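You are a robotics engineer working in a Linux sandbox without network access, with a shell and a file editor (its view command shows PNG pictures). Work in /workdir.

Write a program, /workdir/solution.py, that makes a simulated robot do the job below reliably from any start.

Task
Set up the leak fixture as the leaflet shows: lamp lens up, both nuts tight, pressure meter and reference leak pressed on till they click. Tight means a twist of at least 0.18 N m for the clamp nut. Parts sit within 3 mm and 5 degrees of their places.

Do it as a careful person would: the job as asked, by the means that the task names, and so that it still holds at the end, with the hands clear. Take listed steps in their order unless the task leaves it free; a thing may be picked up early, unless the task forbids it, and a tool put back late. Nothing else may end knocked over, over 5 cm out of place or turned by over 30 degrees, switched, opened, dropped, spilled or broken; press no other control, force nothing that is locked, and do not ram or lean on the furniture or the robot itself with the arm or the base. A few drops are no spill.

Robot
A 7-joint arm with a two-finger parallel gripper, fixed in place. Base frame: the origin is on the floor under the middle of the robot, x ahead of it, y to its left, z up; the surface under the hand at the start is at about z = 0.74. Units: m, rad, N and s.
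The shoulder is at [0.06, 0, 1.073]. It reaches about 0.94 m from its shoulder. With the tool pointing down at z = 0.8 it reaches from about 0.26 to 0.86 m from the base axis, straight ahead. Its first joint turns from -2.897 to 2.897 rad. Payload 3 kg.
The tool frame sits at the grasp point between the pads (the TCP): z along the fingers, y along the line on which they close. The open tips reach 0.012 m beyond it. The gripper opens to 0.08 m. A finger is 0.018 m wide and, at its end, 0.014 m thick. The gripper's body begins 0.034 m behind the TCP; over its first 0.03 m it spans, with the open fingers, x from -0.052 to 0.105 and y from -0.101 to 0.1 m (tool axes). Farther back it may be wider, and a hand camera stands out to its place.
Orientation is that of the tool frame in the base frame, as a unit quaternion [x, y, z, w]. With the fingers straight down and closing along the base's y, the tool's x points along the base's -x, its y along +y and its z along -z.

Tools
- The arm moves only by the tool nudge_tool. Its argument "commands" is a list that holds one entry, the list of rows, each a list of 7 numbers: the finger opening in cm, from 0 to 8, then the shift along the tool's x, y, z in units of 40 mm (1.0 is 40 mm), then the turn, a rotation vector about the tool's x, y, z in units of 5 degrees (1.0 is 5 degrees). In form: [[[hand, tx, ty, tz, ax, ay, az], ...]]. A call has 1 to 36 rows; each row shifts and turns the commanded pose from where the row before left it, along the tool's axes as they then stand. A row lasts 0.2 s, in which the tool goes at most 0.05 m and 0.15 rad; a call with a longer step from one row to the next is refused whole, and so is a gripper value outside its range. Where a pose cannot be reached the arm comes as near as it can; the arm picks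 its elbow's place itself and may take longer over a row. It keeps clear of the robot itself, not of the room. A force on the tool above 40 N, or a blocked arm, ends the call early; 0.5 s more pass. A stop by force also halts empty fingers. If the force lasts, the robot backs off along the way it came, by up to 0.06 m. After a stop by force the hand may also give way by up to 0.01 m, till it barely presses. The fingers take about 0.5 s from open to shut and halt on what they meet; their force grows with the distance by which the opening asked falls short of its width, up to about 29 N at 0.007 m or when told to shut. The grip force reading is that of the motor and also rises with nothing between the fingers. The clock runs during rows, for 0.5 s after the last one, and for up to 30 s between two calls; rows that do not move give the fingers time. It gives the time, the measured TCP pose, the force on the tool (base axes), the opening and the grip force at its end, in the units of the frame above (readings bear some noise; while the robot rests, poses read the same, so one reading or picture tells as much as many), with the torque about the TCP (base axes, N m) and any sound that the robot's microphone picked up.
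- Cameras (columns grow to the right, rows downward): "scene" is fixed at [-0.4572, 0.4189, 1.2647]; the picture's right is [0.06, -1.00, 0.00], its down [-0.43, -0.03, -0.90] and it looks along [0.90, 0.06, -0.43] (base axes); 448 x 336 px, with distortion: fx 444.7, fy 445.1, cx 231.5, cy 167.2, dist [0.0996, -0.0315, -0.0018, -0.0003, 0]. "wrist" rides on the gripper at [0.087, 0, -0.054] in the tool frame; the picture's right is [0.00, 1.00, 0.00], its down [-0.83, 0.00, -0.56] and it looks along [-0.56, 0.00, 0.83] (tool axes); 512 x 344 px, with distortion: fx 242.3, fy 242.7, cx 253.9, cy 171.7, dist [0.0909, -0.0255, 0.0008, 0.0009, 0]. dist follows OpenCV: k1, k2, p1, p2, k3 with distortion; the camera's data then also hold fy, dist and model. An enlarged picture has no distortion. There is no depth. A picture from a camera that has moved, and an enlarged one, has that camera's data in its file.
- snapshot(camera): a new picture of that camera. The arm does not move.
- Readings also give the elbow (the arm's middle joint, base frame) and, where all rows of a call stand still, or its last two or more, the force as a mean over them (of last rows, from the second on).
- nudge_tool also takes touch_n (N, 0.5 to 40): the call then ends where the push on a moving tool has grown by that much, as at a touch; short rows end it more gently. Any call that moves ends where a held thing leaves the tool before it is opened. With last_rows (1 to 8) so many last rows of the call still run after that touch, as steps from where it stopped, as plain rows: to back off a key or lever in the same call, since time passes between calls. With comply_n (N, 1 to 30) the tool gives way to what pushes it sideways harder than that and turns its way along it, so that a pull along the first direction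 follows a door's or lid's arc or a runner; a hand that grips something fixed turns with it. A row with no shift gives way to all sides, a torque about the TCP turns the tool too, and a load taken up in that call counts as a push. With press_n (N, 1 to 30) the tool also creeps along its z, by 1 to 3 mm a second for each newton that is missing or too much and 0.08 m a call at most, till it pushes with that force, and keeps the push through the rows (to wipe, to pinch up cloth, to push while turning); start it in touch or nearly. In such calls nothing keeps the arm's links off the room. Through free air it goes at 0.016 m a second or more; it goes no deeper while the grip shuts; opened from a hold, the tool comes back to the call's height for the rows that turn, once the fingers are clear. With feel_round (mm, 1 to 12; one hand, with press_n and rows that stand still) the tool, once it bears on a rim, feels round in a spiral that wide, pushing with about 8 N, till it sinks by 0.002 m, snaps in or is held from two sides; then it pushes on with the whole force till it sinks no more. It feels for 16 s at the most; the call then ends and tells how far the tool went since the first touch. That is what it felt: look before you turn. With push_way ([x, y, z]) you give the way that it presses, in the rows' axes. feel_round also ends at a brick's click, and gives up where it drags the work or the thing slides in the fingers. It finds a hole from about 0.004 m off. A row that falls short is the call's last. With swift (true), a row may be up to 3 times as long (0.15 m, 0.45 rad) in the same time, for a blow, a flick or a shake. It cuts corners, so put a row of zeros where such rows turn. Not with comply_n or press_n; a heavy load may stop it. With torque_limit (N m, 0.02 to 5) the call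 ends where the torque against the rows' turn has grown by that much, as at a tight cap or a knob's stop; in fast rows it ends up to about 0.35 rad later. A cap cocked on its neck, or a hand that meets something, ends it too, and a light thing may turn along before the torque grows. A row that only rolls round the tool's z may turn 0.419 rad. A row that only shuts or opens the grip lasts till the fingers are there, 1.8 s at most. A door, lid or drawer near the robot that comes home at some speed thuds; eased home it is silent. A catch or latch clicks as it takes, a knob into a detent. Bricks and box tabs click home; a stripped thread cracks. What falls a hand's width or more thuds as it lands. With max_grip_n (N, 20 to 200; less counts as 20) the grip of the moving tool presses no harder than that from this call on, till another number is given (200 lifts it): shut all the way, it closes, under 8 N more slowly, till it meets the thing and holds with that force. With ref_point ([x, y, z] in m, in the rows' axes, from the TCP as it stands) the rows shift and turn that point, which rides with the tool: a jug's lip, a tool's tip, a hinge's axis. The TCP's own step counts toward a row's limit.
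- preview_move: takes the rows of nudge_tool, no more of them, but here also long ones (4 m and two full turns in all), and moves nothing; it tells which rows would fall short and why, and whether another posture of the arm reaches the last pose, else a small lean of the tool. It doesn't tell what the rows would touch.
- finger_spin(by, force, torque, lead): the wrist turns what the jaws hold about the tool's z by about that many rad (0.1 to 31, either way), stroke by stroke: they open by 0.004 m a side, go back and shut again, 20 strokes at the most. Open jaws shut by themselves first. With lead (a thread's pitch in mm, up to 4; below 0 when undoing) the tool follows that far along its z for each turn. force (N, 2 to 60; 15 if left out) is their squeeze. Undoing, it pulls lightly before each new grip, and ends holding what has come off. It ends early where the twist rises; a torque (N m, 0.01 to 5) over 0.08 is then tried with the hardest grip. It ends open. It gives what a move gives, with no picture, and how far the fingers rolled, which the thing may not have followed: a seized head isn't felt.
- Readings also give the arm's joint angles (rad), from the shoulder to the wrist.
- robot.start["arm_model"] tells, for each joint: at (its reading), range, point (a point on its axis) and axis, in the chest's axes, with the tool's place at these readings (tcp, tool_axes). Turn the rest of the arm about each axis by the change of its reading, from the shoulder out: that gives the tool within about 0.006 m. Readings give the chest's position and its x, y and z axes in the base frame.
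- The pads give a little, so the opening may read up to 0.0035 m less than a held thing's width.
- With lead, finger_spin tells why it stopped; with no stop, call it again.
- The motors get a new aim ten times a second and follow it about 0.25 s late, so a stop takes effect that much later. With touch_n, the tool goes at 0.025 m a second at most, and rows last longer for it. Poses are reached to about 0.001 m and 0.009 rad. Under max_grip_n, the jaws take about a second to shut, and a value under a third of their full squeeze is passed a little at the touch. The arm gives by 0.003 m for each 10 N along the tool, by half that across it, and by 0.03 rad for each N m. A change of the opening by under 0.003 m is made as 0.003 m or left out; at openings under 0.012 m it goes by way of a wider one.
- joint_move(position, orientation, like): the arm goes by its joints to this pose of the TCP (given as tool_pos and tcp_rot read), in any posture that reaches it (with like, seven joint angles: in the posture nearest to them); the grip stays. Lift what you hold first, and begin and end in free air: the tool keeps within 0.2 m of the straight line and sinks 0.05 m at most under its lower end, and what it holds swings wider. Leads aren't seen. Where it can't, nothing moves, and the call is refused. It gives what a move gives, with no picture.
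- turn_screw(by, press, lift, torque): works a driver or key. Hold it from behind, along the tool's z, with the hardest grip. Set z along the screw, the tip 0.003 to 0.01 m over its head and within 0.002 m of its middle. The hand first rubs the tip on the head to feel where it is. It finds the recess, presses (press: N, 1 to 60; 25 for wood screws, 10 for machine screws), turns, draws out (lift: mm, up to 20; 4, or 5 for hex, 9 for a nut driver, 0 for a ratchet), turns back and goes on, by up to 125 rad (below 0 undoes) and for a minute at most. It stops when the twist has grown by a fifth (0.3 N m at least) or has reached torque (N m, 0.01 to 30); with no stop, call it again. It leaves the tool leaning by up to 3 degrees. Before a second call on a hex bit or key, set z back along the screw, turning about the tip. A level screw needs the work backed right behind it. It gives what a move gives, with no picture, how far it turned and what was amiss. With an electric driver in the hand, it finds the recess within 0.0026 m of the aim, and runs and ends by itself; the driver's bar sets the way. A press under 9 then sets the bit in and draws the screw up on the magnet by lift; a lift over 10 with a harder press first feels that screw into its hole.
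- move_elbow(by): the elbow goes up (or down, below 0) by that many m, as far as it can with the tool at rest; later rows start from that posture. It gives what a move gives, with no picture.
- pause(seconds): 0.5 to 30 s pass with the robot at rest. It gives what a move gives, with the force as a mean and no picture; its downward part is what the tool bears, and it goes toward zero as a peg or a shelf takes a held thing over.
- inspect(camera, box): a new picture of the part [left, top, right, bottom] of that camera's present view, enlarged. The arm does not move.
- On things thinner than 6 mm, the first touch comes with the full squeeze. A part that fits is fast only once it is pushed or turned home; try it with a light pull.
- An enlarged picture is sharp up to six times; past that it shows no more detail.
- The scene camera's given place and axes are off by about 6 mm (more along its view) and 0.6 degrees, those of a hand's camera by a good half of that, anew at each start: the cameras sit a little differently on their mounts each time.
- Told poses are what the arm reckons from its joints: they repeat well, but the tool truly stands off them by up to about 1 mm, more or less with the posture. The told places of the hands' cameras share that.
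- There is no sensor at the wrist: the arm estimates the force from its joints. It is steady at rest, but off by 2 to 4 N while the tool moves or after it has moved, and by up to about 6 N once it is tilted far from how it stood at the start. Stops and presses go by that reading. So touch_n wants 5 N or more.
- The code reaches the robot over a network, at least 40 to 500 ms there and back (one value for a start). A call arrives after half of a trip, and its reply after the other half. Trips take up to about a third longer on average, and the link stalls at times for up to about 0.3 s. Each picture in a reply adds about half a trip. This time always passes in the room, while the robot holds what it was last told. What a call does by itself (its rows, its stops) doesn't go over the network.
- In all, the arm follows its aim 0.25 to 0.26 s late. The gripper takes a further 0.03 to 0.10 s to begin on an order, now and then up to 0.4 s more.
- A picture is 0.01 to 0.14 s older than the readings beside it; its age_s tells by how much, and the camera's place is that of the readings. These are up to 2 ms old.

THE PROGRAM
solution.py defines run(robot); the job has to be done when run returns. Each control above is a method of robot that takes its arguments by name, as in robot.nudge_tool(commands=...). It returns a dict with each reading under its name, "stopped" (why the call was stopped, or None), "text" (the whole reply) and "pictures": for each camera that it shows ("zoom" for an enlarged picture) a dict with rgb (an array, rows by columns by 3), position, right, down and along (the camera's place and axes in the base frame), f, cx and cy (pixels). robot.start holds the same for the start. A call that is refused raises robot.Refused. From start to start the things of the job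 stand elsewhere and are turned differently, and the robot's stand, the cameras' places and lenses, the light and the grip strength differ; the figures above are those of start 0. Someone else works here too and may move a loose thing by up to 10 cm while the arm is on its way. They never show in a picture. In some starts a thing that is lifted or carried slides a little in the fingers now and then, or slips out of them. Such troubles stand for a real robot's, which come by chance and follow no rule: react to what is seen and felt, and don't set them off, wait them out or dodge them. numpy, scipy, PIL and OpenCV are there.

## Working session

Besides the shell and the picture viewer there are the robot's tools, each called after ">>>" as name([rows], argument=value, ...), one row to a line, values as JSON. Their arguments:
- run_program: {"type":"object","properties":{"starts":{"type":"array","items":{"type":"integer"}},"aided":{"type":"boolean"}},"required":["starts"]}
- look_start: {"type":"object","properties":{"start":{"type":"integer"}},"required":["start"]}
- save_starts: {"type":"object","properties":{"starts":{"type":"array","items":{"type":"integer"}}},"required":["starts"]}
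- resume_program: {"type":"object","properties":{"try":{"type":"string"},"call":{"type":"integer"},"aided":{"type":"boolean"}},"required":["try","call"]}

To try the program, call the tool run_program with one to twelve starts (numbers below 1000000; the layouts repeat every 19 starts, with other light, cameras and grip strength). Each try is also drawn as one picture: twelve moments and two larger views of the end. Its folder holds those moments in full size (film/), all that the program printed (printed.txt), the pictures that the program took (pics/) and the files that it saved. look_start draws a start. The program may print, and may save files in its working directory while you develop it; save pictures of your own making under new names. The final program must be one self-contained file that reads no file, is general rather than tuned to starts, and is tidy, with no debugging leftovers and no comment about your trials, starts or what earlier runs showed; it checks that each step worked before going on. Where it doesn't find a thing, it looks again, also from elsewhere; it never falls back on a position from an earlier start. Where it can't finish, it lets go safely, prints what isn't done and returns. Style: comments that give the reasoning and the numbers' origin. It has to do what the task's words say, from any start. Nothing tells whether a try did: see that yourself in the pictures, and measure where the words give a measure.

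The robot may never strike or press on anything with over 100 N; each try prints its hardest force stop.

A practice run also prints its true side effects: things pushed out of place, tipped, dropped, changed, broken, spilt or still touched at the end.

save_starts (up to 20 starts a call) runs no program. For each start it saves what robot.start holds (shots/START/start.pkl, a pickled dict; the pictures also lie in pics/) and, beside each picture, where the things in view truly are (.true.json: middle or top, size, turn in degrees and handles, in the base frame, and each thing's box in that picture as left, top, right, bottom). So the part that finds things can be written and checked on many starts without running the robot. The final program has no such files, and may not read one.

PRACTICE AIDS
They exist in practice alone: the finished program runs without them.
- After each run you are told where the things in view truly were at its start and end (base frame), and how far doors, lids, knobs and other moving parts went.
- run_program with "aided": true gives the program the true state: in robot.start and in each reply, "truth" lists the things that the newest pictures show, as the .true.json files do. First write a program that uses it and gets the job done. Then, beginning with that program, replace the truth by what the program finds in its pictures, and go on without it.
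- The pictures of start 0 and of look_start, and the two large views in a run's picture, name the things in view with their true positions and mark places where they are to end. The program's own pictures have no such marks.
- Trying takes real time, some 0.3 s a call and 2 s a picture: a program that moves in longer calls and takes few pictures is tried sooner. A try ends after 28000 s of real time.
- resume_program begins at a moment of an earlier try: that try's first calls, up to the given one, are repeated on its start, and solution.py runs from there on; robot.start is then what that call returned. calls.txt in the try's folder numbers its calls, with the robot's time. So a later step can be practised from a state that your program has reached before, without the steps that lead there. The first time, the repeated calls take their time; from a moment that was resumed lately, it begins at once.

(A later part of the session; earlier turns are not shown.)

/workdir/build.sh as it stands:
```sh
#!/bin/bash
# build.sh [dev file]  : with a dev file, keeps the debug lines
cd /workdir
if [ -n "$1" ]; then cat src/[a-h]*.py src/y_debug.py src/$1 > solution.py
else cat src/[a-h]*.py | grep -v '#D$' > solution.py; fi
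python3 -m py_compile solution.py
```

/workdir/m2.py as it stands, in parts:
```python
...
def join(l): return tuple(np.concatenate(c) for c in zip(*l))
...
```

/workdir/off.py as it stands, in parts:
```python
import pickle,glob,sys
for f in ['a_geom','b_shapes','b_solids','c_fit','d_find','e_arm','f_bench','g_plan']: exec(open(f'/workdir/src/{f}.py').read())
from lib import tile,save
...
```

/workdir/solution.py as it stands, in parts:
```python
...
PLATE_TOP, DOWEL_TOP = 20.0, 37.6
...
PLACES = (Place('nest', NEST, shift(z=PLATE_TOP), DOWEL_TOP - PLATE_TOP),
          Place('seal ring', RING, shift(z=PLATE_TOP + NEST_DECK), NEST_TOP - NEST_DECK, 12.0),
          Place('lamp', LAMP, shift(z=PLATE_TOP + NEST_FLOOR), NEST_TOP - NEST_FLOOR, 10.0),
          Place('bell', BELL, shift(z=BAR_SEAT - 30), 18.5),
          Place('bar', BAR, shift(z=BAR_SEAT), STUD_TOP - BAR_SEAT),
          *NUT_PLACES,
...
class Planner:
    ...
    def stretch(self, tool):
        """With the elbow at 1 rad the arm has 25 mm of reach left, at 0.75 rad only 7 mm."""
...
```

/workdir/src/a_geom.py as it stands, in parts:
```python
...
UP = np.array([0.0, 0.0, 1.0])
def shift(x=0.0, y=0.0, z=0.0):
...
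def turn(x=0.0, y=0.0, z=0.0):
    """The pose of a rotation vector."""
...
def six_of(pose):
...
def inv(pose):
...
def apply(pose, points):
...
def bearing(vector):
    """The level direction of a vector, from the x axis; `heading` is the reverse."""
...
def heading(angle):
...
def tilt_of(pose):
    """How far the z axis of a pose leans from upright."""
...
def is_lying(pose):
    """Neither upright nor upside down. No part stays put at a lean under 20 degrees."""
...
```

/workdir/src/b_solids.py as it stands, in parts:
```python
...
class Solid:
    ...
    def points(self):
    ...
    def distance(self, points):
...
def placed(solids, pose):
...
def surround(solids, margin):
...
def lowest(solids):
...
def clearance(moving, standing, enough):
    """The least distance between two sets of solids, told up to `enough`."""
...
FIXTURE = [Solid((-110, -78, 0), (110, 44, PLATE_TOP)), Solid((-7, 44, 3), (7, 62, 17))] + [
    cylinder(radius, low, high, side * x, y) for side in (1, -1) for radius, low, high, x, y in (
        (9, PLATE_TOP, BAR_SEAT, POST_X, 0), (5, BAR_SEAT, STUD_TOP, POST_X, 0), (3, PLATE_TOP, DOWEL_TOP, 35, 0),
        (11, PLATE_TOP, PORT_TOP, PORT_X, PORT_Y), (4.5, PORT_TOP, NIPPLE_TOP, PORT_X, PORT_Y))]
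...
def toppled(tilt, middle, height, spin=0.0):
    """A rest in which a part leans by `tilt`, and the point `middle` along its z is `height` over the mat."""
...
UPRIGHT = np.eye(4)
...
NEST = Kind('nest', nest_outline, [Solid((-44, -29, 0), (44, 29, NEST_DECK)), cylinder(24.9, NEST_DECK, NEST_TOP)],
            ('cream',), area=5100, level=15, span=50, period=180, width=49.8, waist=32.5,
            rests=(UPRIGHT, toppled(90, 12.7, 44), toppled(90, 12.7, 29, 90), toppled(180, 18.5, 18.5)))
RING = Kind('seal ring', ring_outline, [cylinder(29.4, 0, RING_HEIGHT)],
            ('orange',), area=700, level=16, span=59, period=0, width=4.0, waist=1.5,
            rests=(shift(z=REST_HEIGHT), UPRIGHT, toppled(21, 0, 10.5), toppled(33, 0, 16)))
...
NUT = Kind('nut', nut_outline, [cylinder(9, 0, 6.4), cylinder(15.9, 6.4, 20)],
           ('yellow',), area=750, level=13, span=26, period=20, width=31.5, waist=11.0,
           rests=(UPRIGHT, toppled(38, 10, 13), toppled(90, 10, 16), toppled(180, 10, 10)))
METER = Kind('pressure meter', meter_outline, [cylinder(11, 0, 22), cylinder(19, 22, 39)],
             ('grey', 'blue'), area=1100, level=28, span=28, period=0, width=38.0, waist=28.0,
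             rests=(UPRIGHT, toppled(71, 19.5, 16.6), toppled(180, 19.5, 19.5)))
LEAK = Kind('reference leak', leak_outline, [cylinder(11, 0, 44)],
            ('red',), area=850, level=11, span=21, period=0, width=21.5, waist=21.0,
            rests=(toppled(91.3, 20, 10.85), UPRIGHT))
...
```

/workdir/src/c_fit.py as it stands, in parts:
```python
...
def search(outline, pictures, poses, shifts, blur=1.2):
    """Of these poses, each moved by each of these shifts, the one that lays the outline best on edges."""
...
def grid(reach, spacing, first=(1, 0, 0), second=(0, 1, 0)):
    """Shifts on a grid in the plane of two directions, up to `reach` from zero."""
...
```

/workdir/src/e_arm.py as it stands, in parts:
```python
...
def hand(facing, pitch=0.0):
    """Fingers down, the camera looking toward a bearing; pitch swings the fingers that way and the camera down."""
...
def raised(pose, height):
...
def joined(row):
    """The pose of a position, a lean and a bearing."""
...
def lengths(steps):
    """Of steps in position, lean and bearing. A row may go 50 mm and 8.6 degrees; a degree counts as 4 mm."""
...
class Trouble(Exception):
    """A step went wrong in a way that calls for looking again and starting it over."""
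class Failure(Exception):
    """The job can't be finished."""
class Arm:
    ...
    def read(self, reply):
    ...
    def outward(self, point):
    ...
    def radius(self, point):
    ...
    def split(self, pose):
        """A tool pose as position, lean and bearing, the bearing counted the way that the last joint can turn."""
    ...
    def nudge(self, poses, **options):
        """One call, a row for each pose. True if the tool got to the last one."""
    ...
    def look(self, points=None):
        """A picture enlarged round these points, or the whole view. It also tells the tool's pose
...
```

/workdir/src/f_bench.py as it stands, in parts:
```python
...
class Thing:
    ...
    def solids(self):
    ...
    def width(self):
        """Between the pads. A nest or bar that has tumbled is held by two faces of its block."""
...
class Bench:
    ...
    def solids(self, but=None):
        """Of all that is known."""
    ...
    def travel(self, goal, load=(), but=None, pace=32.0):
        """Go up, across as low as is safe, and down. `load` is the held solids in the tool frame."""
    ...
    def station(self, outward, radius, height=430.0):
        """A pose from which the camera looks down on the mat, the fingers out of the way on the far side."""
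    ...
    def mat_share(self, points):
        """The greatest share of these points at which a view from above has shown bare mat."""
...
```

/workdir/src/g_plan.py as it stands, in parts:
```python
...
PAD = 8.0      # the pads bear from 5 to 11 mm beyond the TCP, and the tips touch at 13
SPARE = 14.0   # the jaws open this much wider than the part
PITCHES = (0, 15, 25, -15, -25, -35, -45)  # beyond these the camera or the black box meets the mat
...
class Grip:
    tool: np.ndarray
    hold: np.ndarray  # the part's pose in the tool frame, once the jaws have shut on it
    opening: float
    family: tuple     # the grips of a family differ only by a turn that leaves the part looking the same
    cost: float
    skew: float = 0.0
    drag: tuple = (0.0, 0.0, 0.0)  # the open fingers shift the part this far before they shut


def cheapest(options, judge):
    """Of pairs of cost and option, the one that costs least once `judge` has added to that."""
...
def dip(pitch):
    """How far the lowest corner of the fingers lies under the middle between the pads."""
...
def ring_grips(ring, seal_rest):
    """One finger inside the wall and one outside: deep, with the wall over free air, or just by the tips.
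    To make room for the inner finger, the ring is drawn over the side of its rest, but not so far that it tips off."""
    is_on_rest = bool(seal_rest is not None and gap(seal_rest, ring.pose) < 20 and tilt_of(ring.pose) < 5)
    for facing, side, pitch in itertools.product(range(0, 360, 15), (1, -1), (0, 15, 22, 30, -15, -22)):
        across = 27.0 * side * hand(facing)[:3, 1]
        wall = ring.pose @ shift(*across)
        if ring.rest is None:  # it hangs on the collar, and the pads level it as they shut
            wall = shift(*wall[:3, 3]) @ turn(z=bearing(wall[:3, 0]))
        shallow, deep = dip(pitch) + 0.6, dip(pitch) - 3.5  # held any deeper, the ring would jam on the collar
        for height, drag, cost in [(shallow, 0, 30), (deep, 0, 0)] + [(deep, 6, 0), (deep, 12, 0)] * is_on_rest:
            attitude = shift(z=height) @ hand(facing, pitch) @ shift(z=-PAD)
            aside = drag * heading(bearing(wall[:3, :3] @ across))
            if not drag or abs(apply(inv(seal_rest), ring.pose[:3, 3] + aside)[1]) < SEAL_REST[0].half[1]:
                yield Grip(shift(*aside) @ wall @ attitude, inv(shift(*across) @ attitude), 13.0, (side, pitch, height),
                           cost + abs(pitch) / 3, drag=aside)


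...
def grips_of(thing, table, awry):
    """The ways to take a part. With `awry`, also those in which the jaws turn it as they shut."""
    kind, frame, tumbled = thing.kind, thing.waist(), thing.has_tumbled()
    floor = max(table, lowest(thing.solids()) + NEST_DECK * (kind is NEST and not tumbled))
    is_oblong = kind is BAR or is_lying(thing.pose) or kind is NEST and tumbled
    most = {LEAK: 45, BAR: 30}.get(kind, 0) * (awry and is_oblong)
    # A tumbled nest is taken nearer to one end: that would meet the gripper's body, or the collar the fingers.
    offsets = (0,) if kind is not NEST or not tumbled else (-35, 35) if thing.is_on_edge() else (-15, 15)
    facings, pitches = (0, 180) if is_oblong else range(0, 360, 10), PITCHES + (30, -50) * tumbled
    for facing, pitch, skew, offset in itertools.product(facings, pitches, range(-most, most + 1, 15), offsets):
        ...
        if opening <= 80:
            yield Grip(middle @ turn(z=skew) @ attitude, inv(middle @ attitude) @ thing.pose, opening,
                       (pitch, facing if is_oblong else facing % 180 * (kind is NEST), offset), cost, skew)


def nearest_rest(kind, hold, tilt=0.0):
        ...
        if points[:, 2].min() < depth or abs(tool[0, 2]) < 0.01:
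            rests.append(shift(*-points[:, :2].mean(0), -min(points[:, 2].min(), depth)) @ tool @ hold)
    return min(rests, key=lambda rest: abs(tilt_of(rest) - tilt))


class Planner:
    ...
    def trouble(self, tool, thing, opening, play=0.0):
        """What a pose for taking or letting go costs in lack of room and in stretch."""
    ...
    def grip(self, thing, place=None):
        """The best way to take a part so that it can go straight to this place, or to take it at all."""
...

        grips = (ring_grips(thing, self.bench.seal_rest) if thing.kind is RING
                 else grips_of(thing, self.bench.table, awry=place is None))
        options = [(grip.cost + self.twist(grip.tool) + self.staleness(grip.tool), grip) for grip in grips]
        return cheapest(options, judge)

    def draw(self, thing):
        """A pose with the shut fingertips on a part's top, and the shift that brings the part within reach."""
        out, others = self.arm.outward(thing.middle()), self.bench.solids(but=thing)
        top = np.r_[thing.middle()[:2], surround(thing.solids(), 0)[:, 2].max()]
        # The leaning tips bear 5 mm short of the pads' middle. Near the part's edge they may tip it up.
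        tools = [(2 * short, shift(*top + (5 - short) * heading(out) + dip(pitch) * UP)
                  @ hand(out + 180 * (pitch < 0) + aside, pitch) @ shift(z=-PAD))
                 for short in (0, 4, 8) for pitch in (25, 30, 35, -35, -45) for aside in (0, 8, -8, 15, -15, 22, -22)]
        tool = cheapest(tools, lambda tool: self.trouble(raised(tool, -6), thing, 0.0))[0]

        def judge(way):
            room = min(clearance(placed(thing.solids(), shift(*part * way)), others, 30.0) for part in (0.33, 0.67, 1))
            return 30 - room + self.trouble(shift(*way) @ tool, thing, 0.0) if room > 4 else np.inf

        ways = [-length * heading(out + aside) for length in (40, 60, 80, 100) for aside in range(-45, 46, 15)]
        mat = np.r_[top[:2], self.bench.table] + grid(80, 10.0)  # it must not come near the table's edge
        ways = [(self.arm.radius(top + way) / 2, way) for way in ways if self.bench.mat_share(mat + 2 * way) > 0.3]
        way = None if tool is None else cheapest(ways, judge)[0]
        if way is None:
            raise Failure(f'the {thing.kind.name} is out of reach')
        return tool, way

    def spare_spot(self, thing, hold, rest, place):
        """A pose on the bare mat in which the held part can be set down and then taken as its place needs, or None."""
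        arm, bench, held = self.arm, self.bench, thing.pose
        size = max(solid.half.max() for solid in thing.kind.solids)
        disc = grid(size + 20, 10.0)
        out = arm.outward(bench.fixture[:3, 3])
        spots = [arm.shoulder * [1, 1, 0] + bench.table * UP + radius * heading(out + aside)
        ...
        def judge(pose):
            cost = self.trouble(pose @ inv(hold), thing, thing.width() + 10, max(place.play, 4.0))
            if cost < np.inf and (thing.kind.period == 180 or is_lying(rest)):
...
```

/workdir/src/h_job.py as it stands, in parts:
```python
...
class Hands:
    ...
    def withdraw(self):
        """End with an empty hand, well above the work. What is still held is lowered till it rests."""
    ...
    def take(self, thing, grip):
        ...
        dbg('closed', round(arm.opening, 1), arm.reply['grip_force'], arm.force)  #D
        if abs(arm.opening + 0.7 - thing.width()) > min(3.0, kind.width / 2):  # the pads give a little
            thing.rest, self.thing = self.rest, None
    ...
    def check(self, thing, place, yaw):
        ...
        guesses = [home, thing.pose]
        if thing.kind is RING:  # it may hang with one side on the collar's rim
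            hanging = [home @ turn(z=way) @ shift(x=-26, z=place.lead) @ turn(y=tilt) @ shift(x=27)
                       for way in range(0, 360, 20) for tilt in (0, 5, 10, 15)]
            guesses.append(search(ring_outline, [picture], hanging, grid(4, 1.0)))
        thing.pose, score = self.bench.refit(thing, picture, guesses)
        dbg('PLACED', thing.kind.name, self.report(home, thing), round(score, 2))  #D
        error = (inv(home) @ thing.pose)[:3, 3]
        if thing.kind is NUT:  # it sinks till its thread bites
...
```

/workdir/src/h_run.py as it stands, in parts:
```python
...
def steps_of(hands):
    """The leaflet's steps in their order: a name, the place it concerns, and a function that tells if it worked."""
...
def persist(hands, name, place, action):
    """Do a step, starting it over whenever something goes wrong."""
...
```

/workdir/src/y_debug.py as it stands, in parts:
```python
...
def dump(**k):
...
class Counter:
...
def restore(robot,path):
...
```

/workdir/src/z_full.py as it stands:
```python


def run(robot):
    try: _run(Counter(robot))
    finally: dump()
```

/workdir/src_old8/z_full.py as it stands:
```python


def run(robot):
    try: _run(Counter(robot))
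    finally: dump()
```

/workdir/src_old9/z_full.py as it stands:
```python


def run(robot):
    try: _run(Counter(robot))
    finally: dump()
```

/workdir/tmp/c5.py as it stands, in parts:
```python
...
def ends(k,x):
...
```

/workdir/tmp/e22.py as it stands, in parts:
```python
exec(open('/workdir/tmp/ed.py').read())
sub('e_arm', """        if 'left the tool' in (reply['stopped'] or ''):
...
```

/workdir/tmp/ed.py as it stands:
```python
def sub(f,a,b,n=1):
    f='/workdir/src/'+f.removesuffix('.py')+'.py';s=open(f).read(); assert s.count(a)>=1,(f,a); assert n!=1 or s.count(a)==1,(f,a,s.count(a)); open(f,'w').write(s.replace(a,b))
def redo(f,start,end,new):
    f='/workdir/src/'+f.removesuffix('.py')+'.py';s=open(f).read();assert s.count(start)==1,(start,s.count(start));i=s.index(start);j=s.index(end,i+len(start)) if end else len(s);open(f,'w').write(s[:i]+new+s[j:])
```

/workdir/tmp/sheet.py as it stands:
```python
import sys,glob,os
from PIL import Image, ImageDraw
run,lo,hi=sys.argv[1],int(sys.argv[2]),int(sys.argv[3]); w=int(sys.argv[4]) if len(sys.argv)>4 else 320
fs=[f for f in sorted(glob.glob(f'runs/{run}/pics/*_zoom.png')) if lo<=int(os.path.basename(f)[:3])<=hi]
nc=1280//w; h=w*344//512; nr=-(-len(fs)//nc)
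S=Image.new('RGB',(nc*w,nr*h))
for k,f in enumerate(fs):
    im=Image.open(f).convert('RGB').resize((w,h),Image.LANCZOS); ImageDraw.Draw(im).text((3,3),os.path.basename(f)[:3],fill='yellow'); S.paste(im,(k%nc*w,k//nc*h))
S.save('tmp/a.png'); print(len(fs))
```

View /workdir/tmp/a.png

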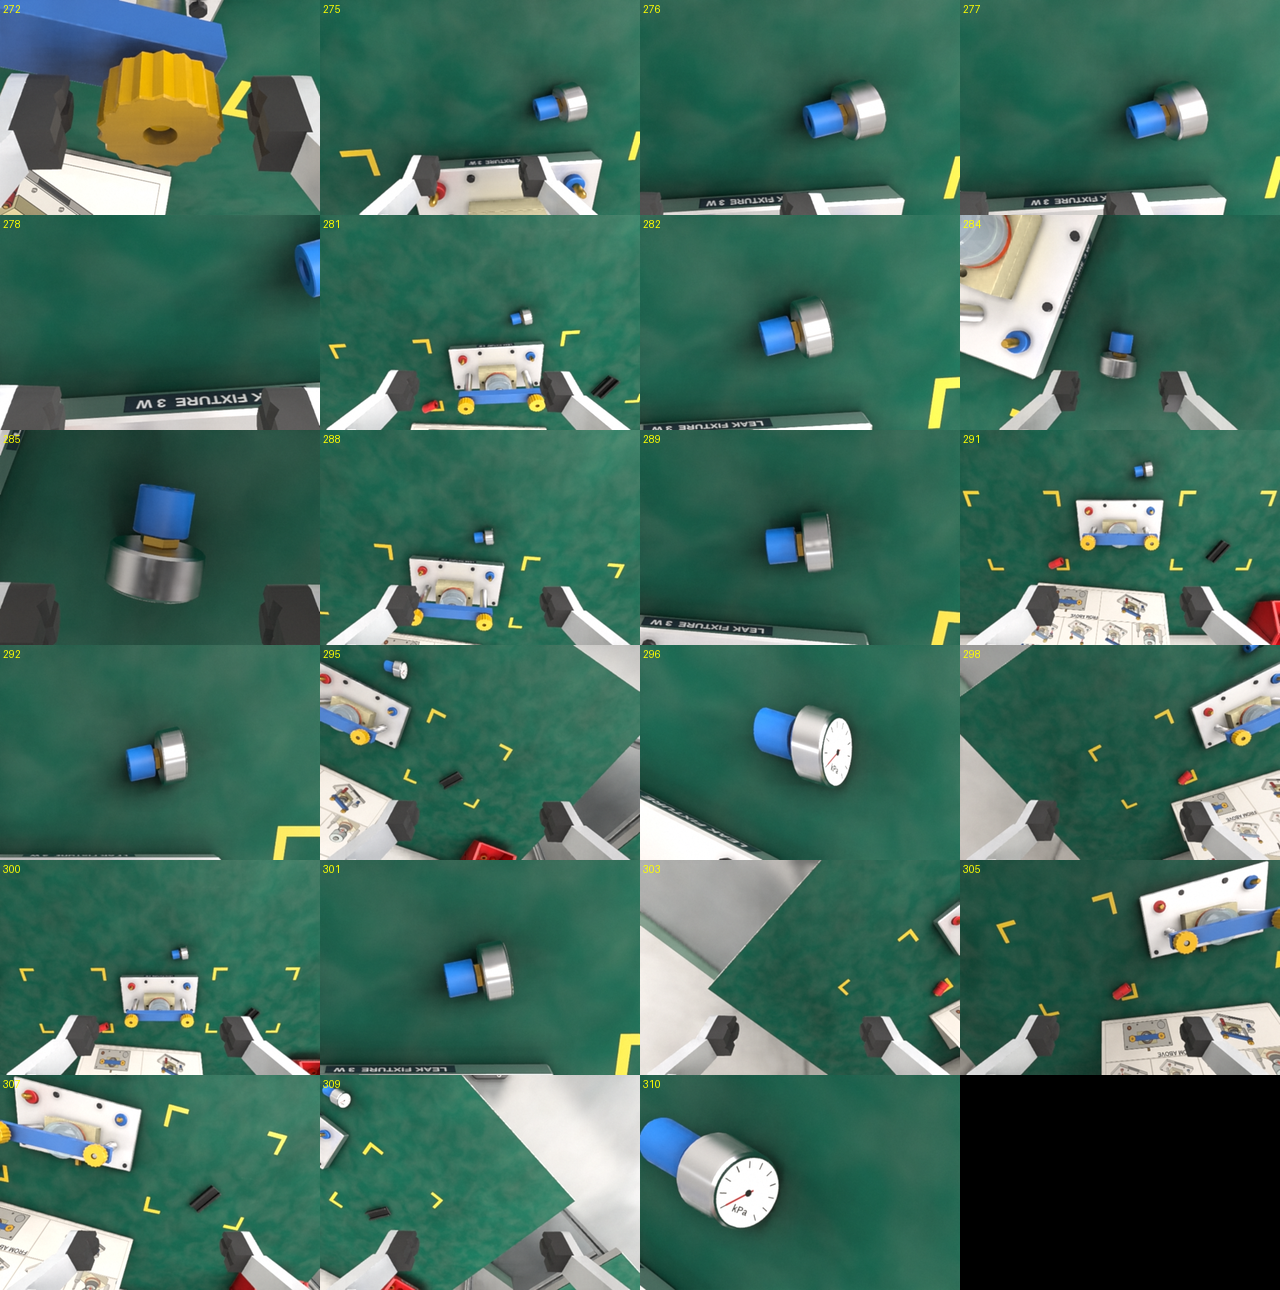

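```bash
cd /workdir && ls runs/069_start139/pics | grep png | tail -12 | tr '\n' ' '; tail -22 runs/069_start139/calls.txt | tr '\n' ';'; N=$(ls runs/069_start139/pics | grep png | tail -9 | head -1 | cut -c1-3); python3 tmp/sheet.py 069_start139 $((10#$N)) 999 426
```

```text
318_zoom.png 319_zoom.png 321_zoom.png 323_zoom.png 325_zoom.png 330_zoom.png 332_zoom.png 333_zoom.png 336_zoom.png 339_zoom.png 345_zoom.png 346_zoom.png 288 720.4 s nudge_tool;289 721.3 s nudge_tool;290 722.7 s nudge_tool;291 724.3 s nudge_tool;292 724.4 s inspect;293 730.4 s nudge_tool;294 730.5 s inspect;295 730.6 s inspect;296 731.9 s nudge_tool;297 734.3 s nudge_tool;298 734.4 s inspect;299 735.4 s nudge_tool;300 736.6 s nudge_tool;301 736.7 s inspect;302 739.5 s nudge_tool;303 741.1 s pause;304 742.9 s nudge_tool;305 747.5 s nudge_tool;306 747.6 s inspect;307 747.7 s inspect;308 751.3 s nudge_tool;309 753.7 s nudge_tool;9
```

View /workdir/tmp/a.png

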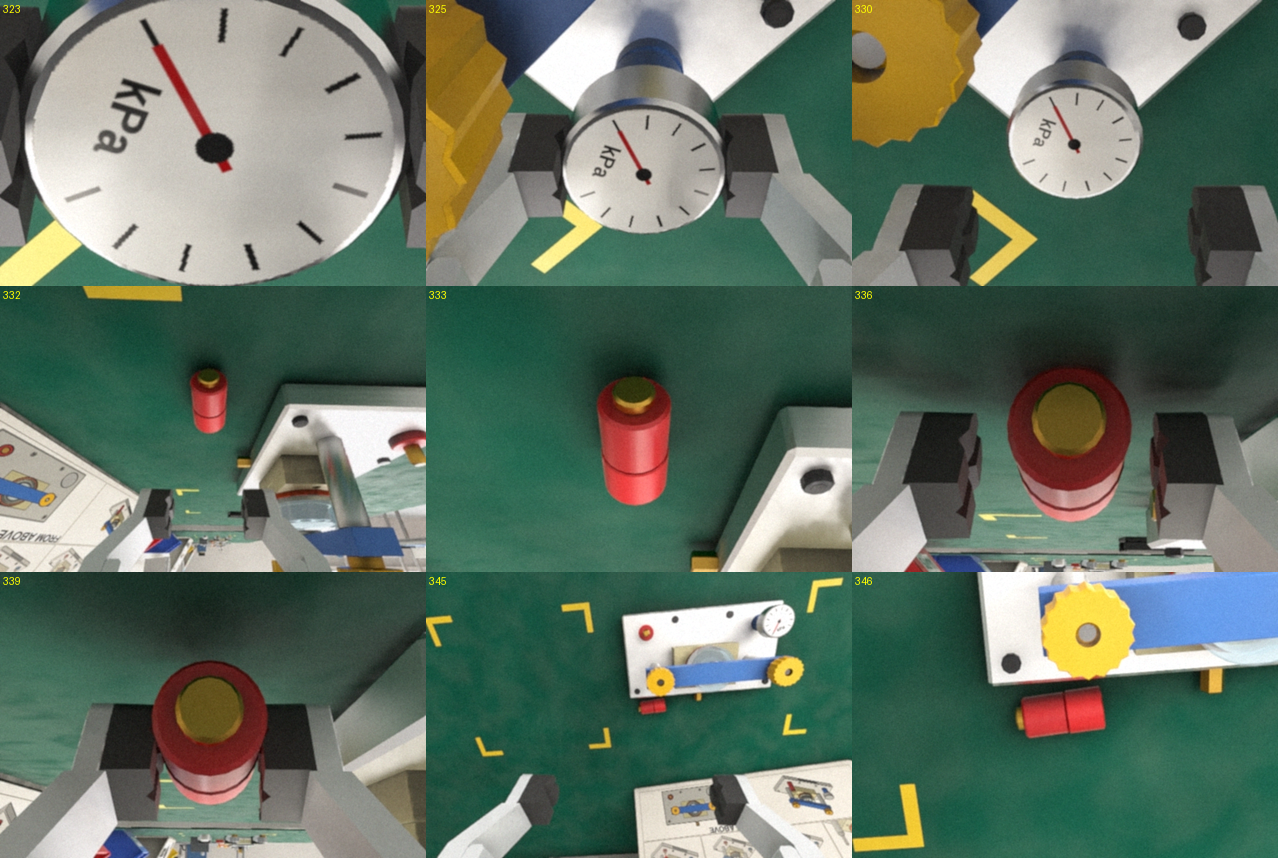

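```bash
cd /workdir && cat src/z_drop3.py; cat > tmp/slips.py <<'EOF'
import glob,re
out=[]
for f in sorted(glob.glob('runs/0[456]*/log.txt')):
    closed=None;name=None;last=None
    for l in open(f):
        w=l.split()
        if len(w)<2: continue
        if w[1]=='plan': name=w[2]+('' if 'True' in l else '*')
        if w[1]=='closed': closed=float(w[0]);calls=0
        if w[1].startswith('#') and closed: calls+=1
        m=re.search(r' (\d+) -> .*stopped in row (\d+): the held thing left',l)
        if m: out.append((name,calls,int(m[2]),int(m[1])))
print(len(out)); print(' '.join(f'{n}:{c}:{r}/{t}' for n,c,r,t in out))
EOF
python3 tmp/slips.py
```

```text
SPIN=False
def run(robot):
    r=Counter(robot);hands=Hands(Bench(Arm(r)));bench,arm,P=hands.bench,hands.arm,hands.planner
    seed=int(abs(robot.start['pictures']['wrist']['f'])*1000);rng=np.random.default_rng(seed)
    chosen=set(rng.choice([1,2,3,5,7,8],3,replace=False).tolist())
    real=Hands.put_in
    def put_in(self,place):
        k=PLACES.index(place)
        if k not in chosen: return real(self,place)
        chosen.discard(k);self.visited=place
        yaw=P.delivery(self.thing,self.hold,place)[0]
        goal=raised(bench.seat(place)@turn(z=yaw),place.lead+14)
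        back=unit((self.thing.pose-goal)[:3,3]*[1,1,0])*rng.uniform(10,90)
        goal=shift(*back)@goal
        while bench.room(goal@inv(self.hold),self.thing.kind.width,self.thing.kind.width+12,self.thing)<12 or clearance(placed(self.thing.kind.solids,goal),bench.solids(but=self.thing),12)<12: goal=raised(goal,10)
        self.carry(goal);dbg('DROP',place.name,apply(inv(bench.fixture),goal[:3,3]).round())
        arm.set_jaws(self.thing.kind.width+12);robot.pause(seconds=2);r.n+=1
        arm.move(raised(arm.aim,100),16.)
        p=arm.look();FITS.append(dict(p=dict(p.__dict__,rgb=p.rgb.astype(np.uint8)),outline=None,name='drop',pose=None,score=0,clock=arm.reply['clock']))
        self.hold=inv(arm.pose)@goal
        arm.opening=0;raise Trouble('dropped for practice')
    Hands.put_in=put_in
    try:
        for s in steps_of(hands):
            try: persist(hands,*s)
            except Failure as f:
                print('FAILURE',s[0],f);dbg('FAILURE',s[0],f)
                bench.travel(bench.station(arm.outward(bench.fixture[:3,3]),arm.radius(bench.fixture[:3,3])-90,300))
                p=arm.look();FITS.append(dict(p=dict(p.__dict__,rgb=p.rgb.astype(np.uint8)),outline=None,name='fail',pose=None,score=0,clock=arm.reply['clock']))
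                if s[1].kind not in (NUT,METER,LEAK): break
    finally: dump()
53
lamp*:2:4/36 nut:2:12/18 pressure:2:5/36 nest:2:4/23 nest:1:3/3 reference:2:8/33 reference:3:6/36 lamp:2:4/28 bar:2:6/24 nut:2:7/30 lamp*:2:5/28 pressure:2:16/36 pressure*:3:5/5 bell:3:12/12 pressure*:3:20/21 nest:2:7/23 seal:2:5/25 bar*:2:5/35 pressure:2:15/36 pressure:2:14/36 nut:2:5/18 nut*:2:5/25 nest:2:8/16 bell:2:8/18 nut:2:8/11 pressure:2:5/27 reference*:2:8/18 nest:2:9/18 nest:2:10/25 nest:3:22/22 nest:2:4/7 bar:2:16/30 reference:2:17/36 seal:2:10/25 reference:3:4/36 reference:2:10/36 reference:2:30/36 bar:2:4/17 bell:2:10/18 nut:2:11/18 nut:2:1/13 nest:2:10/26 reference:2:34/36 nest:2:1/24 pressure:2:4/36 pressure:2:27/36 nut:2:5/19 pressure:2:10/36 pressure*:2:5/34 pressure*:2:4/23 nest:2:5/26 lamp:2:9/15 pressure:2:4/27
```

```bash
cd /workdir && cat > tmp/e23.py <<'EOF'
exec(open('/workdir/tmp/ed.py').read())
sub('b_solids', "rests=(UPRIGHT, toppled(71, 19.5, 16.6), toppled(180, 19.5, 19.5)))",
    "rests=(UPRIGHT, toppled(71, 19.5, 16.6), toppled(90, 19.5, 19), toppled(180, 19.5, 19.5)))")
sub('g_plan', """    opening: float
    family: tuple """, """    width: float      # between the pads, then
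    opening: float
    family: tuple """)
sub('g_plan', """                yield Grip(shift(*aside) @ wall @ attitude, inv(shift(*across) @ attitude), 13.0, (side, pitch, height),
                           cost + abs(pitch) / 3, drag=aside)""",
"""                yield Grip(shift(*aside) @ wall @ attitude, inv(shift(*across) @ attitude), RING.width, 13.0,
                           (side, pitch, height), cost + abs(pitch) / 3, drag=aside)""")
sub('g_plan', """            yield Grip(middle @ turn(z=skew) @ attitude, inv(middle @ attitude) @ thing.pose, opening,
                       (pitch, facing if is_oblong else facing % 180 * (kind is NEST), offset), cost, skew)
""", """            yield Grip(middle @ turn(z=skew) @ attitude, inv(middle @ attitude) @ thing.pose, thing.width(), opening,
                       (pitch, facing if is_oblong else facing % 180 * (kind is NEST), offset), cost, skew)


def end_grips(thing):
    \"\"\"A round part that has rolled up against something can still be taken out by its two ends.\"\"\"
    length = surround(thing.kind.solids, 0)[:, 2].max()
    middle = shift(*apply(thing.pose, length / 2 * UP)) @ turn(z=bearing(thing.pose[:3, 2]))
    for facing, pitch in itertools.product((90, 270), PITCHES):
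        rise = max(0.0, lowest(thing.solids()) + 1.7 + dip(pitch) - middle[2, 3])
        tool = raised(middle, rise) @ hand(facing, pitch) @ shift(z=-PAD)
        yield Grip(tool, inv(tool) @ thing.pose, length, length + SPARE, (pitch, facing), 40 + abs(pitch) / 3)
""")
sub('g_plan', """        grips = (ring_grips(thing, self.bench.seal_rest) if thing.kind is RING
                 else grips_of(thing, self.bench.table, awry=place is None))
""", """        if thing.kind is RING:
            grips = list(ring_grips(thing, self.bench.seal_rest))
        else:
            grips = list(grips_of(thing, self.bench.table, awry=place is None))
            if place is None and thing.kind.period != 180 and is_lying(thing.pose):
                grips += end_grips(thing)
""")
sub('g_plan', """            rests.append(shift(*-points[:, :2].mean(0), -min(points[:, 2].min(), depth)) @ tool @ hold)
    return min(rests, key=lambda rest: abs(tilt_of(rest) - tilt))
""", """            rest = shift(*-points[:, :2].mean(0), -min(points[:, 2].min(), depth)) @ tool @ hold
            rests.append((abs(tilt_of(rest) - tilt) - tilt_of(tool) / 10, rest))  # other things equal, upright
    return min(rests, key=lambda pair: pair[0])[1]
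""")
sub('g_plan', "cost = self.trouble(pose @ inv(hold), thing, thing.width() + 10, max(place.play, 4.0))",
    "cost = self.trouble(pose @ inv(hold), thing, max(thing.width(), arm.opening) + 10, max(place.play, 4.0))")
redo('g_plan', "    def draw(self, thing):", "    def spare_spot(", '''    def draw(self, thing):
        """A pose with the shut fingertips on a part's top, and a shift that brings it nearer and into the open."""
        arm, bench = self.arm, self.bench
        out, others = arm.outward(thing.middle()), bench.solids(but=thing)
        top = np.r_[thing.middle()[:2], surround(thing.solids(), 0)[:, 2].max()]
        # Leaning tips bear 5 mm short of the pads' middle. Near the part's edge they may tip it up.
        tools = [(2 * short + abs(pitch) / 10, shift(*top + (5 - short) * np.sign(pitch) * heading(facing))
                  @ shift(z=dip(pitch)) @ hand(facing, pitch) @ shift(z=-PAD))
                 for short in (0, 4, 8) for pitch in (0, 25, 30, 35, -25, -35, -45)
                 for facing in out + np.arange(0, 360, 7.5)]
        tool = cheapest(tools, lambda tool: self.trouble(raised(tool, -6), thing, 0.0))[0]

        def judge(way):
            parts = [shift(*part * way) for part in (0.33, 0.67, 1)]
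            room = min(clearance(placed(thing.solids(), part), others, 30.0) for part in parts)
            return 30 - room + max(self.trouble(part @ tool, thing, 0.0) for part in parts) if room > 4 else np.inf

        # Out to 700 mm the hand can lean any way, and 110 mm from the plate its body can turn any way.
        plate, mat = placed(FIXTURE, bench.fixture)[0], np.r_[top[:2], bench.table] + grid(80, 10.0)
        ways = [length * heading(out + aside) for length in (40, 60, 80, 100) for aside in range(0, 360, 15)]
        ways = [(max(arm.radius(top + way), 700) / 2 - min(plate.distance((top + way)[None]), 110) / 3, way)
                for way in ways if bench.mat_share(mat + 2 * way) > 0.3]  # not toward the table's edge
        way = None if tool is None else cheapest(ways, judge)[0]
        if way is None:
            raise Failure(f'the {thing.kind.name} is out of reach')
        return tool, way

''')
sub('h_job', "abs(arm.opening + 0.7 - thing.width())", "abs(arm.opening + 0.7 - grip.width)")
EOF
python3 tmp/e23.py && ./build.sh z_full.py && cat off.py | head -30; ls runs/068_start120/*.pkl | tr '\n' ' '
```

```text
import pickle,glob,sys
for f in ['a_geom','b_shapes','b_solids','c_fit','d_find','e_arm','f_bench','g_plan']: exec(open(f'/workdir/src/{f}.py').read())
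from lib import tile,save
np.set_printoptions(suppress=True,linewidth=200)
def unpack(d):
    p=Picture.__new__(Picture);p.__dict__.update(d);p.rgb=p.rgb.astype(np.float32);return p
def overlay(p,outline,pose,k=1.5,im=None):
    if im is None:
        im=p.rgb.copy();im[p.clear==0]*=.75;im=cv2.resize(im.astype(np.uint8),None,fx=k,fy=k,interpolation=cv2.INTER_CUBIC)
    e=p.edges(outline,inv(p.camera)@pose,.6) if outline else None
    if e:
        _,px,n,off,hit,sc=e
        for u,o,h in zip(px,off,hit): cv2.circle(im,tuple(np.round((u+.5)*k-.5).astype(int).tolist()),1,(0,255,0) if h and abs(o)<max(1,.35*sc) else (255,0,255),-1)
    return im
def survey_log(st):
    L=pickle.load(open(glob.glob(f'/workdir/runs/01[01]_start{st}/log.pkl')[0],'rb'))
    L['survey']=[unpack(d) for d in L['survey']];L['first']=unpack(L['first']);return L
import json
def truth_of(st):
    T={}
    for f in glob.glob(f'/workdir/shots/{st%19}/pics/*.true.json'):
        for t in json.load(open(f))['things']: T[(t['name'],tuple(t['centre']))]=t
    for t in survey_log(st%19)['truth']: T[(t['name'],tuple(t['centre']))]=t
    return list(T.values())
def tpose(t):
    return shift(1000*t['centre'][0],1000*t['centre'][1],740+(13.4 if t['name']=='seal ring' else 0))@turn(z=t['yaw'])
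def dbg(*a): pass
def log(*a): pass
NAMES={'nylon nest':NEST,'seal ring':RING,'deck lamp':LAMP,'test bell':BELL,'clamp bar':BAR,'clamp nut':NUT,'pressure meter':METER,'reference leak':LEAK}
def true_bench(st):
runs/068_start120/cp_0.pkl runs/068_start120/cp_1.pkl runs/068_start120/cp_10.pkl runs/068_start120/cp_11.pkl runs/068_start120/cp_12.pkl runs/068_start120/cp_2.pkl runs/068_start120/cp_3.pkl runs/068_start120/cp_4.pkl runs/068_start120/cp_5.pkl runs/068_start120/cp_6.pkl runs/068_start120/cp_7.pkl runs/068_start120/cp_8.pkl runs/068_start120/cp_9.pkl runs/068_start120/log.pkl 
```

```bash
cd /workdir && cat > tmp/mc.py <<'EOF'
import sys,time,collections
exec(open('/workdir/solution.py').read())
def dbg(*a):pass
def log(*a):pass
class R: start=None;Refused=Exception
rng=np.random.default_rng(int(sys.argv[1]));N=int(sys.argv[2]);where=sys.argv[3]
STEP={0:1,1:2,2:3,3:4,4:5,5:6,6:7,7:11,8:12}
C=collections.defaultdict(collections.Counter)
for n in range(N):
    k=int(rng.choice([int(a) for a in sys.argv[4].split(',')]));st=int(rng.integers(117,129))
    h=restore(R,f'068_start{st}/cp_{STEP[k]}.pkl');b,P=h.bench,h.planner;place=PLACES[k]
    ts=[t for t in b.things if t.kind is place.kind and not t.place]
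    if not ts: continue
    t=ts[0];kind=t.kind;others=b.solids(but=t)
    rests=kind.rests[1:2] if kind is RING else kind.rests
    rest=rests[rng.integers(len(rests))]
    for _ in range(3000):
        x,y=rng.uniform(-200,200),rng.uniform(-160,150)
        onplate=abs(x)<100 and -68<y<34
        if onplate!=(where=='plate'): continue
        yaw=rng.uniform(0,360)
        if where=='edge' and rng.random()<.6: yaw=90*rng.integers(4)+rng.normal(0,5)
        pose=b.fixture@shift(x,y,PLATE_TOP*onplate)@turn(z=yaw)@rest
        c=clearance(placed(kind.solids,raised(pose,1.5*onplate)),others,40)
        if (0.5<c<15 if where=='edge' else c>0.5): break
    else: continue
    t.pose,t.rest=pose,rest;t0=time.time();res=''
    for d in range(4):
        g=P.grip(t,place)[0]
        if g is not None: res+='direct';break
        g=P.grip(t,None)[0]
        if g is not None: res+='end' if g.width!=t.width() else 'aside';break
        try: tool,way=P.draw(t)
        except Failure: res+='FAIL';break
        t.pose=shift(*way)@t.pose;res+='d'+'-'
    else: res+='LOOP'
    C[kind.name][res]+=1
    if 'FAIL' in res or 'LOOP' in res or time.time()-t0>25: print(st,kind.name,round(tilt_of(rest)),round(x),round(y),round(yaw),res,round(time.time()-t0),flush=True)
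for k,v in C.items(): print(k,dict(v))
EOF
(timeout 550 python3 tmp/mc.py 1 150 edge 0,1,2,3,4 > tmp/mc1.txt 2>&1 &  timeout 550 python3 tmp/mc.py 2 150 edge 5,6,7,8,8 > tmp/mc2.txt 2>&1; wait); cat tmp/mc1.txt tmp/mc2.txt
```

```text
125 bar 90 -99 94 71 FAIL 10
125 bar 90 -18 83 265 FAIL 14
lamp {'aside': 24, 'end': 6, 'direct': 7, 'd-aside': 2}
bar {'aside': 13, 'direct': 8, 'd-aside': 5, 'd-d-d-aside': 1, 'd-direct': 2, 'd-d-direct': 1, 'FAIL': 2, 'd-d-aside': 1}
bell {'aside': 21, 'direct': 7}
seal ring {'direct': 29}
nest {'aside': 13, 'direct': 8}
123 nut 0 -15 85 182 FAIL 17
128 nut 0 -35 74 267 FAIL 17
126 nut 0 -23 71 90 FAIL 15
119 nut 90 11 78 48 FAIL 11
119 pressure meter 71 -25 77 90 FAIL 5
123 nut 90 23 73 180 FAIL 12
124 reference leak 0 65 57 270 FAIL 16
118 nut 0 40 65 177 FAIL 16
118 reference leak 91 52 59 -2 FAIL 11
125 reference leak 91 27 78 38 FAIL 12
reference leak {'aside': 16, 'direct': 29, 'end': 7, 'd-aside': 4, 'd-direct': 5, 'FAIL': 3}
pressure meter {'direct': 7, 'aside': 13, 'end': 4, 'd-aside': 3, 'FAIL': 1}
nut {'aside': 25, 'd-aside': 8, 'direct': 10, 'FAIL': 6, 'end': 7, 'd-end': 1, 'd-direct': 1}
```

```bash
cd /workdir && cat > tmp/mc2.py <<'EOF'
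import sys,time,collections
exec(open('/workdir/solution.py').read())
def dbg(*a):pass
def log(*a):pass
class R: start=None;Refused=Exception
STEP={0:1,1:2,2:3,3:4,4:5,5:6,6:7,7:11,8:12}
_ch=cheapest
for st,k,ri,x,y,yaw in [(125,4,1,-99,94,71),(123,6,0,-15,85,182),(128,6,0,-35,74,267),(126,6,0,-23,71,90),(119,6,2,11,78,48),(119,7,1,-25,77,90),(124,8,1,65,57,270),(118,6,0,40,65,177),(118,8,0,52,59,-2),(125,8,0,27,78,38),(120,8,0,77,66,4)]:
    h=restore(R,f'068_start{st}/cp_{STEP[k]}.pkl');b,P=h.bench,h.planner;place=PLACES[k];arm=b.arm
    t=[t for t in b.things if t.kind is place.kind and not t.place][0]
    t.rest=t.kind.rests[ri];t.pose=b.fixture@shift(x,y,0)@turn(z=yaw)@t.rest
    out=[]
    def cheapest(o,j):
        o=list(o);r=_ch(o,j);out.append((len(o),r[0] is not None,round(float(min(r[1],999)))));return r
    g=P.grip(t,None)[0]
    try: P.draw(t)
    except Failure: pass
    top=t.middle()+10*UP;o=arm.outward(top)
    L=[]
    for p in (0,15,25,35,-15,-25,-35,-45):
        for f in range(0,360,15):
            tool=shift(*top)@hand(o+f,p)@shift(z=-PAD)
            L.append((round(float(b.room(tool,0,0,t)),1),round(float(min(P.stretch(tool),999))),p,f))
    L.sort(reverse=True)
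    print(st,t.kind.name,'r',round(arm.radius(top)),'leaflet y',round(apply(inv(b.fixture),b.leaflet[:3,3])[1]),out,[l for l in L if l[1]<999][:3],L[0])
EOF
python3 tmp/mc2.py
```

```text
125 bar r 840 leaflet y 218 [(90, False, 999), (1008, False, 999)] [(8.5, 7, -15, 195), (6.2, 21, 15, 330), (6.2, 21, -15, 150)] (15.0, 999, 25, 240)
123 nut r 774 leaflet y 213 [(252, False, 999), (1008, False, 999)] [(4.9, 0, 0, 180), (3.8, 0, 0, 150), (2.5, 0, 0, 165)] (15.0, 999, 25, 195)
128 nut r 747 leaflet y 229 [(252, False, 999), (1008, False, 999)] [(0.1, 0, 0, 165), (-0.4, 0, 0, 180), (-1.3, 0, 0, 195)] (15.0, 999, 25, 210)
126 nut r 746 leaflet y 230 [(252, False, 999), (1008, False, 999)] [(3.0, 15, 15, 150), (-5.9, 0, 0, 345), (-6.0, 0, 0, 195)] (12.1, 999, -35, 30)
119 nut r 749 leaflet y 217 [(32, False, 999), (1008, False, 999)] [(6.2, 22, -15, 30), (-0.6, 0, 0, 195), (-0.6, 0, 0, 180)] (14.6, 999, -35, 0)
119 pressure meter r 743 leaflet y 217 [(32, False, 999), (1008, True, 7), (82, False, 999)] [(10.4, 17, 15, 195), (9.2, 27, 15, 180), (8.9, 19, 15, 165)] (15.0, 999, -45, 45)
124 reference leak r 750 leaflet y 207 [(252, False, 999), (1008, False, 999)] [(7.3, 23, -15, 330), (5.1, 23, 15, 150), (-1.7, 0, 0, 345)] (15.0, 999, 35, 195)
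118 nut r 752 leaflet y 213 [(252, False, 999), (1008, False, 999)] [(-0.6, 0, 0, 195), (-6.2, 0, 0, 165), (-6.8, 0, 0, 0)] (15.0, 999, 25, 195)
118 reference leak r 749 leaflet y 213 [(112, False, 999), (1008, False, 999)] [(-0.8, 26, -15, 330), (-0.8, 24, 15, 150), (-2.8, 0, 0, 0)] (9.6, 999, 25, 195)
125 reference leak r 782 leaflet y 219 [(112, False, 999), (1008, False, 999)] [(5.4, 2, 0, 180), (3.3, 2, 0, 150), (0.8, 2, 0, 165)] (15.0, 999, 25, 180)
120 reference leak r 739 leaflet y 230 [(112, True, 69), (1008, True, 11), (86, True, 380)] [(15.0, 14, 15, 180), (12.6, 9, 15, 165), (11.1, 5, 15, 150)] (15.0, 999, 25, 180)
```

```bash
cd /workdir && cat > tmp/e24.py <<'EOF'
exec(open('/workdir/tmp/ed.py').read())
sub('g_plan', "for pitch in (0, 25, 30, 35, -25, -35, -45)\n", "for pitch in (30, 35, *PITCHES)\n")
sub('g_plan', "self.trouble(raised(tool, -6), thing, 0.0))[0]", "self.trouble(raised(tool, -3), thing, 0.0))[0]")
EOF
python3 tmp/e24.py; cat > src/z_drop5.py <<'EOF'


SPIN=False
def run(robot):
    r=Counter(robot);hands=Hands(Bench(Arm(r)));bench,arm,P=hands.bench,hands.arm,hands.planner
    seed=int(abs(robot.start['pictures']['wrist']['f'])*1000);rng=np.random.default_rng(seed)
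    chosen=set(range(9));state={}
    real,follow=Hands.put_in,Arm.follow
    def keep(name):
        p=arm.look();FITS.append(dict(p=dict(p.__dict__,rgb=p.rgb.astype(np.uint8)),outline=None,name=name,pose=None,score=0,clock=arm.reply['clock']))
    def put_in(self,place):
        k=PLACES.index(place)
        state['go']=k in chosen;chosen.discard(k)
        try: return real(self,place)
        finally: state['go']=False
    def follow2(self,path,pace,**o):
        if not(state.get('go') and pace==24.0): return follow(self,path,pace,**o)
        state['go']=False
        along = np.r_[0, np.cumsum(lengths(np.diff(path, axis=0)))]
        count = int(1.3 * along[-1] / pace) + 1
        even = np.arange(1, count + 1) / count
        marks = along[-1] * (even - 0.3 * np.sin(2 * np.pi * even) / (2 * np.pi))
        poses = [joined(row) for row in np.transpose([np.interp(marks, along, column) for column in path.T])]
        n=max(2,int(count*rng.uniform(0.15,0.9)));poses=poses[:n+2]
        if len(poses)>36: self.nudge(poses[:-30]);poses=poses[-30:]
        rows,last=[],self.aim;wide=self.opening+8
        for i,pose in enumerate(poses):
            rows.append([(wide if i>=len(poses)-2 else 0)/10,*(six_of(inv(last)@pose)/[40,40,40,5,5,5]).tolist()]);last=pose
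        self.read(r.nudge_tool(commands=[rows]));self.jaws=wide;self.read(r.pause(seconds=1));self.aim=self.pose
        dbg('DROP',hands.thing.kind.name,n,count,apply(inv(bench.fixture),(self.pose@hands.hold)[:3,3]).round())
        self.opening=0;raise Trouble('dropped for practice')
    Hands.put_in=put_in;Arm.follow=follow2
    try:
        for s in steps_of(hands):
            try: persist(hands,*s)
            except Failure as f:
                print('FAILURE',s[0],f);dbg('FAILURE',s[0],f)
                hands.withdraw();arm.jaws=80.
                bench.travel(bench.station(arm.outward(bench.fixture[:3,3]),arm.radius(bench.fixture[:3,3])-110,330));keep('fail')
                if s[1].kind not in (NUT,METER,LEAK): break
    finally: dump()
import builtins
def print(*a,**k):
    if 'file' in k or 'FAILURE' in a: builtins.print(*a,**k)
EOF
./build.sh z_drop5.py
```

```text
(no output)
```

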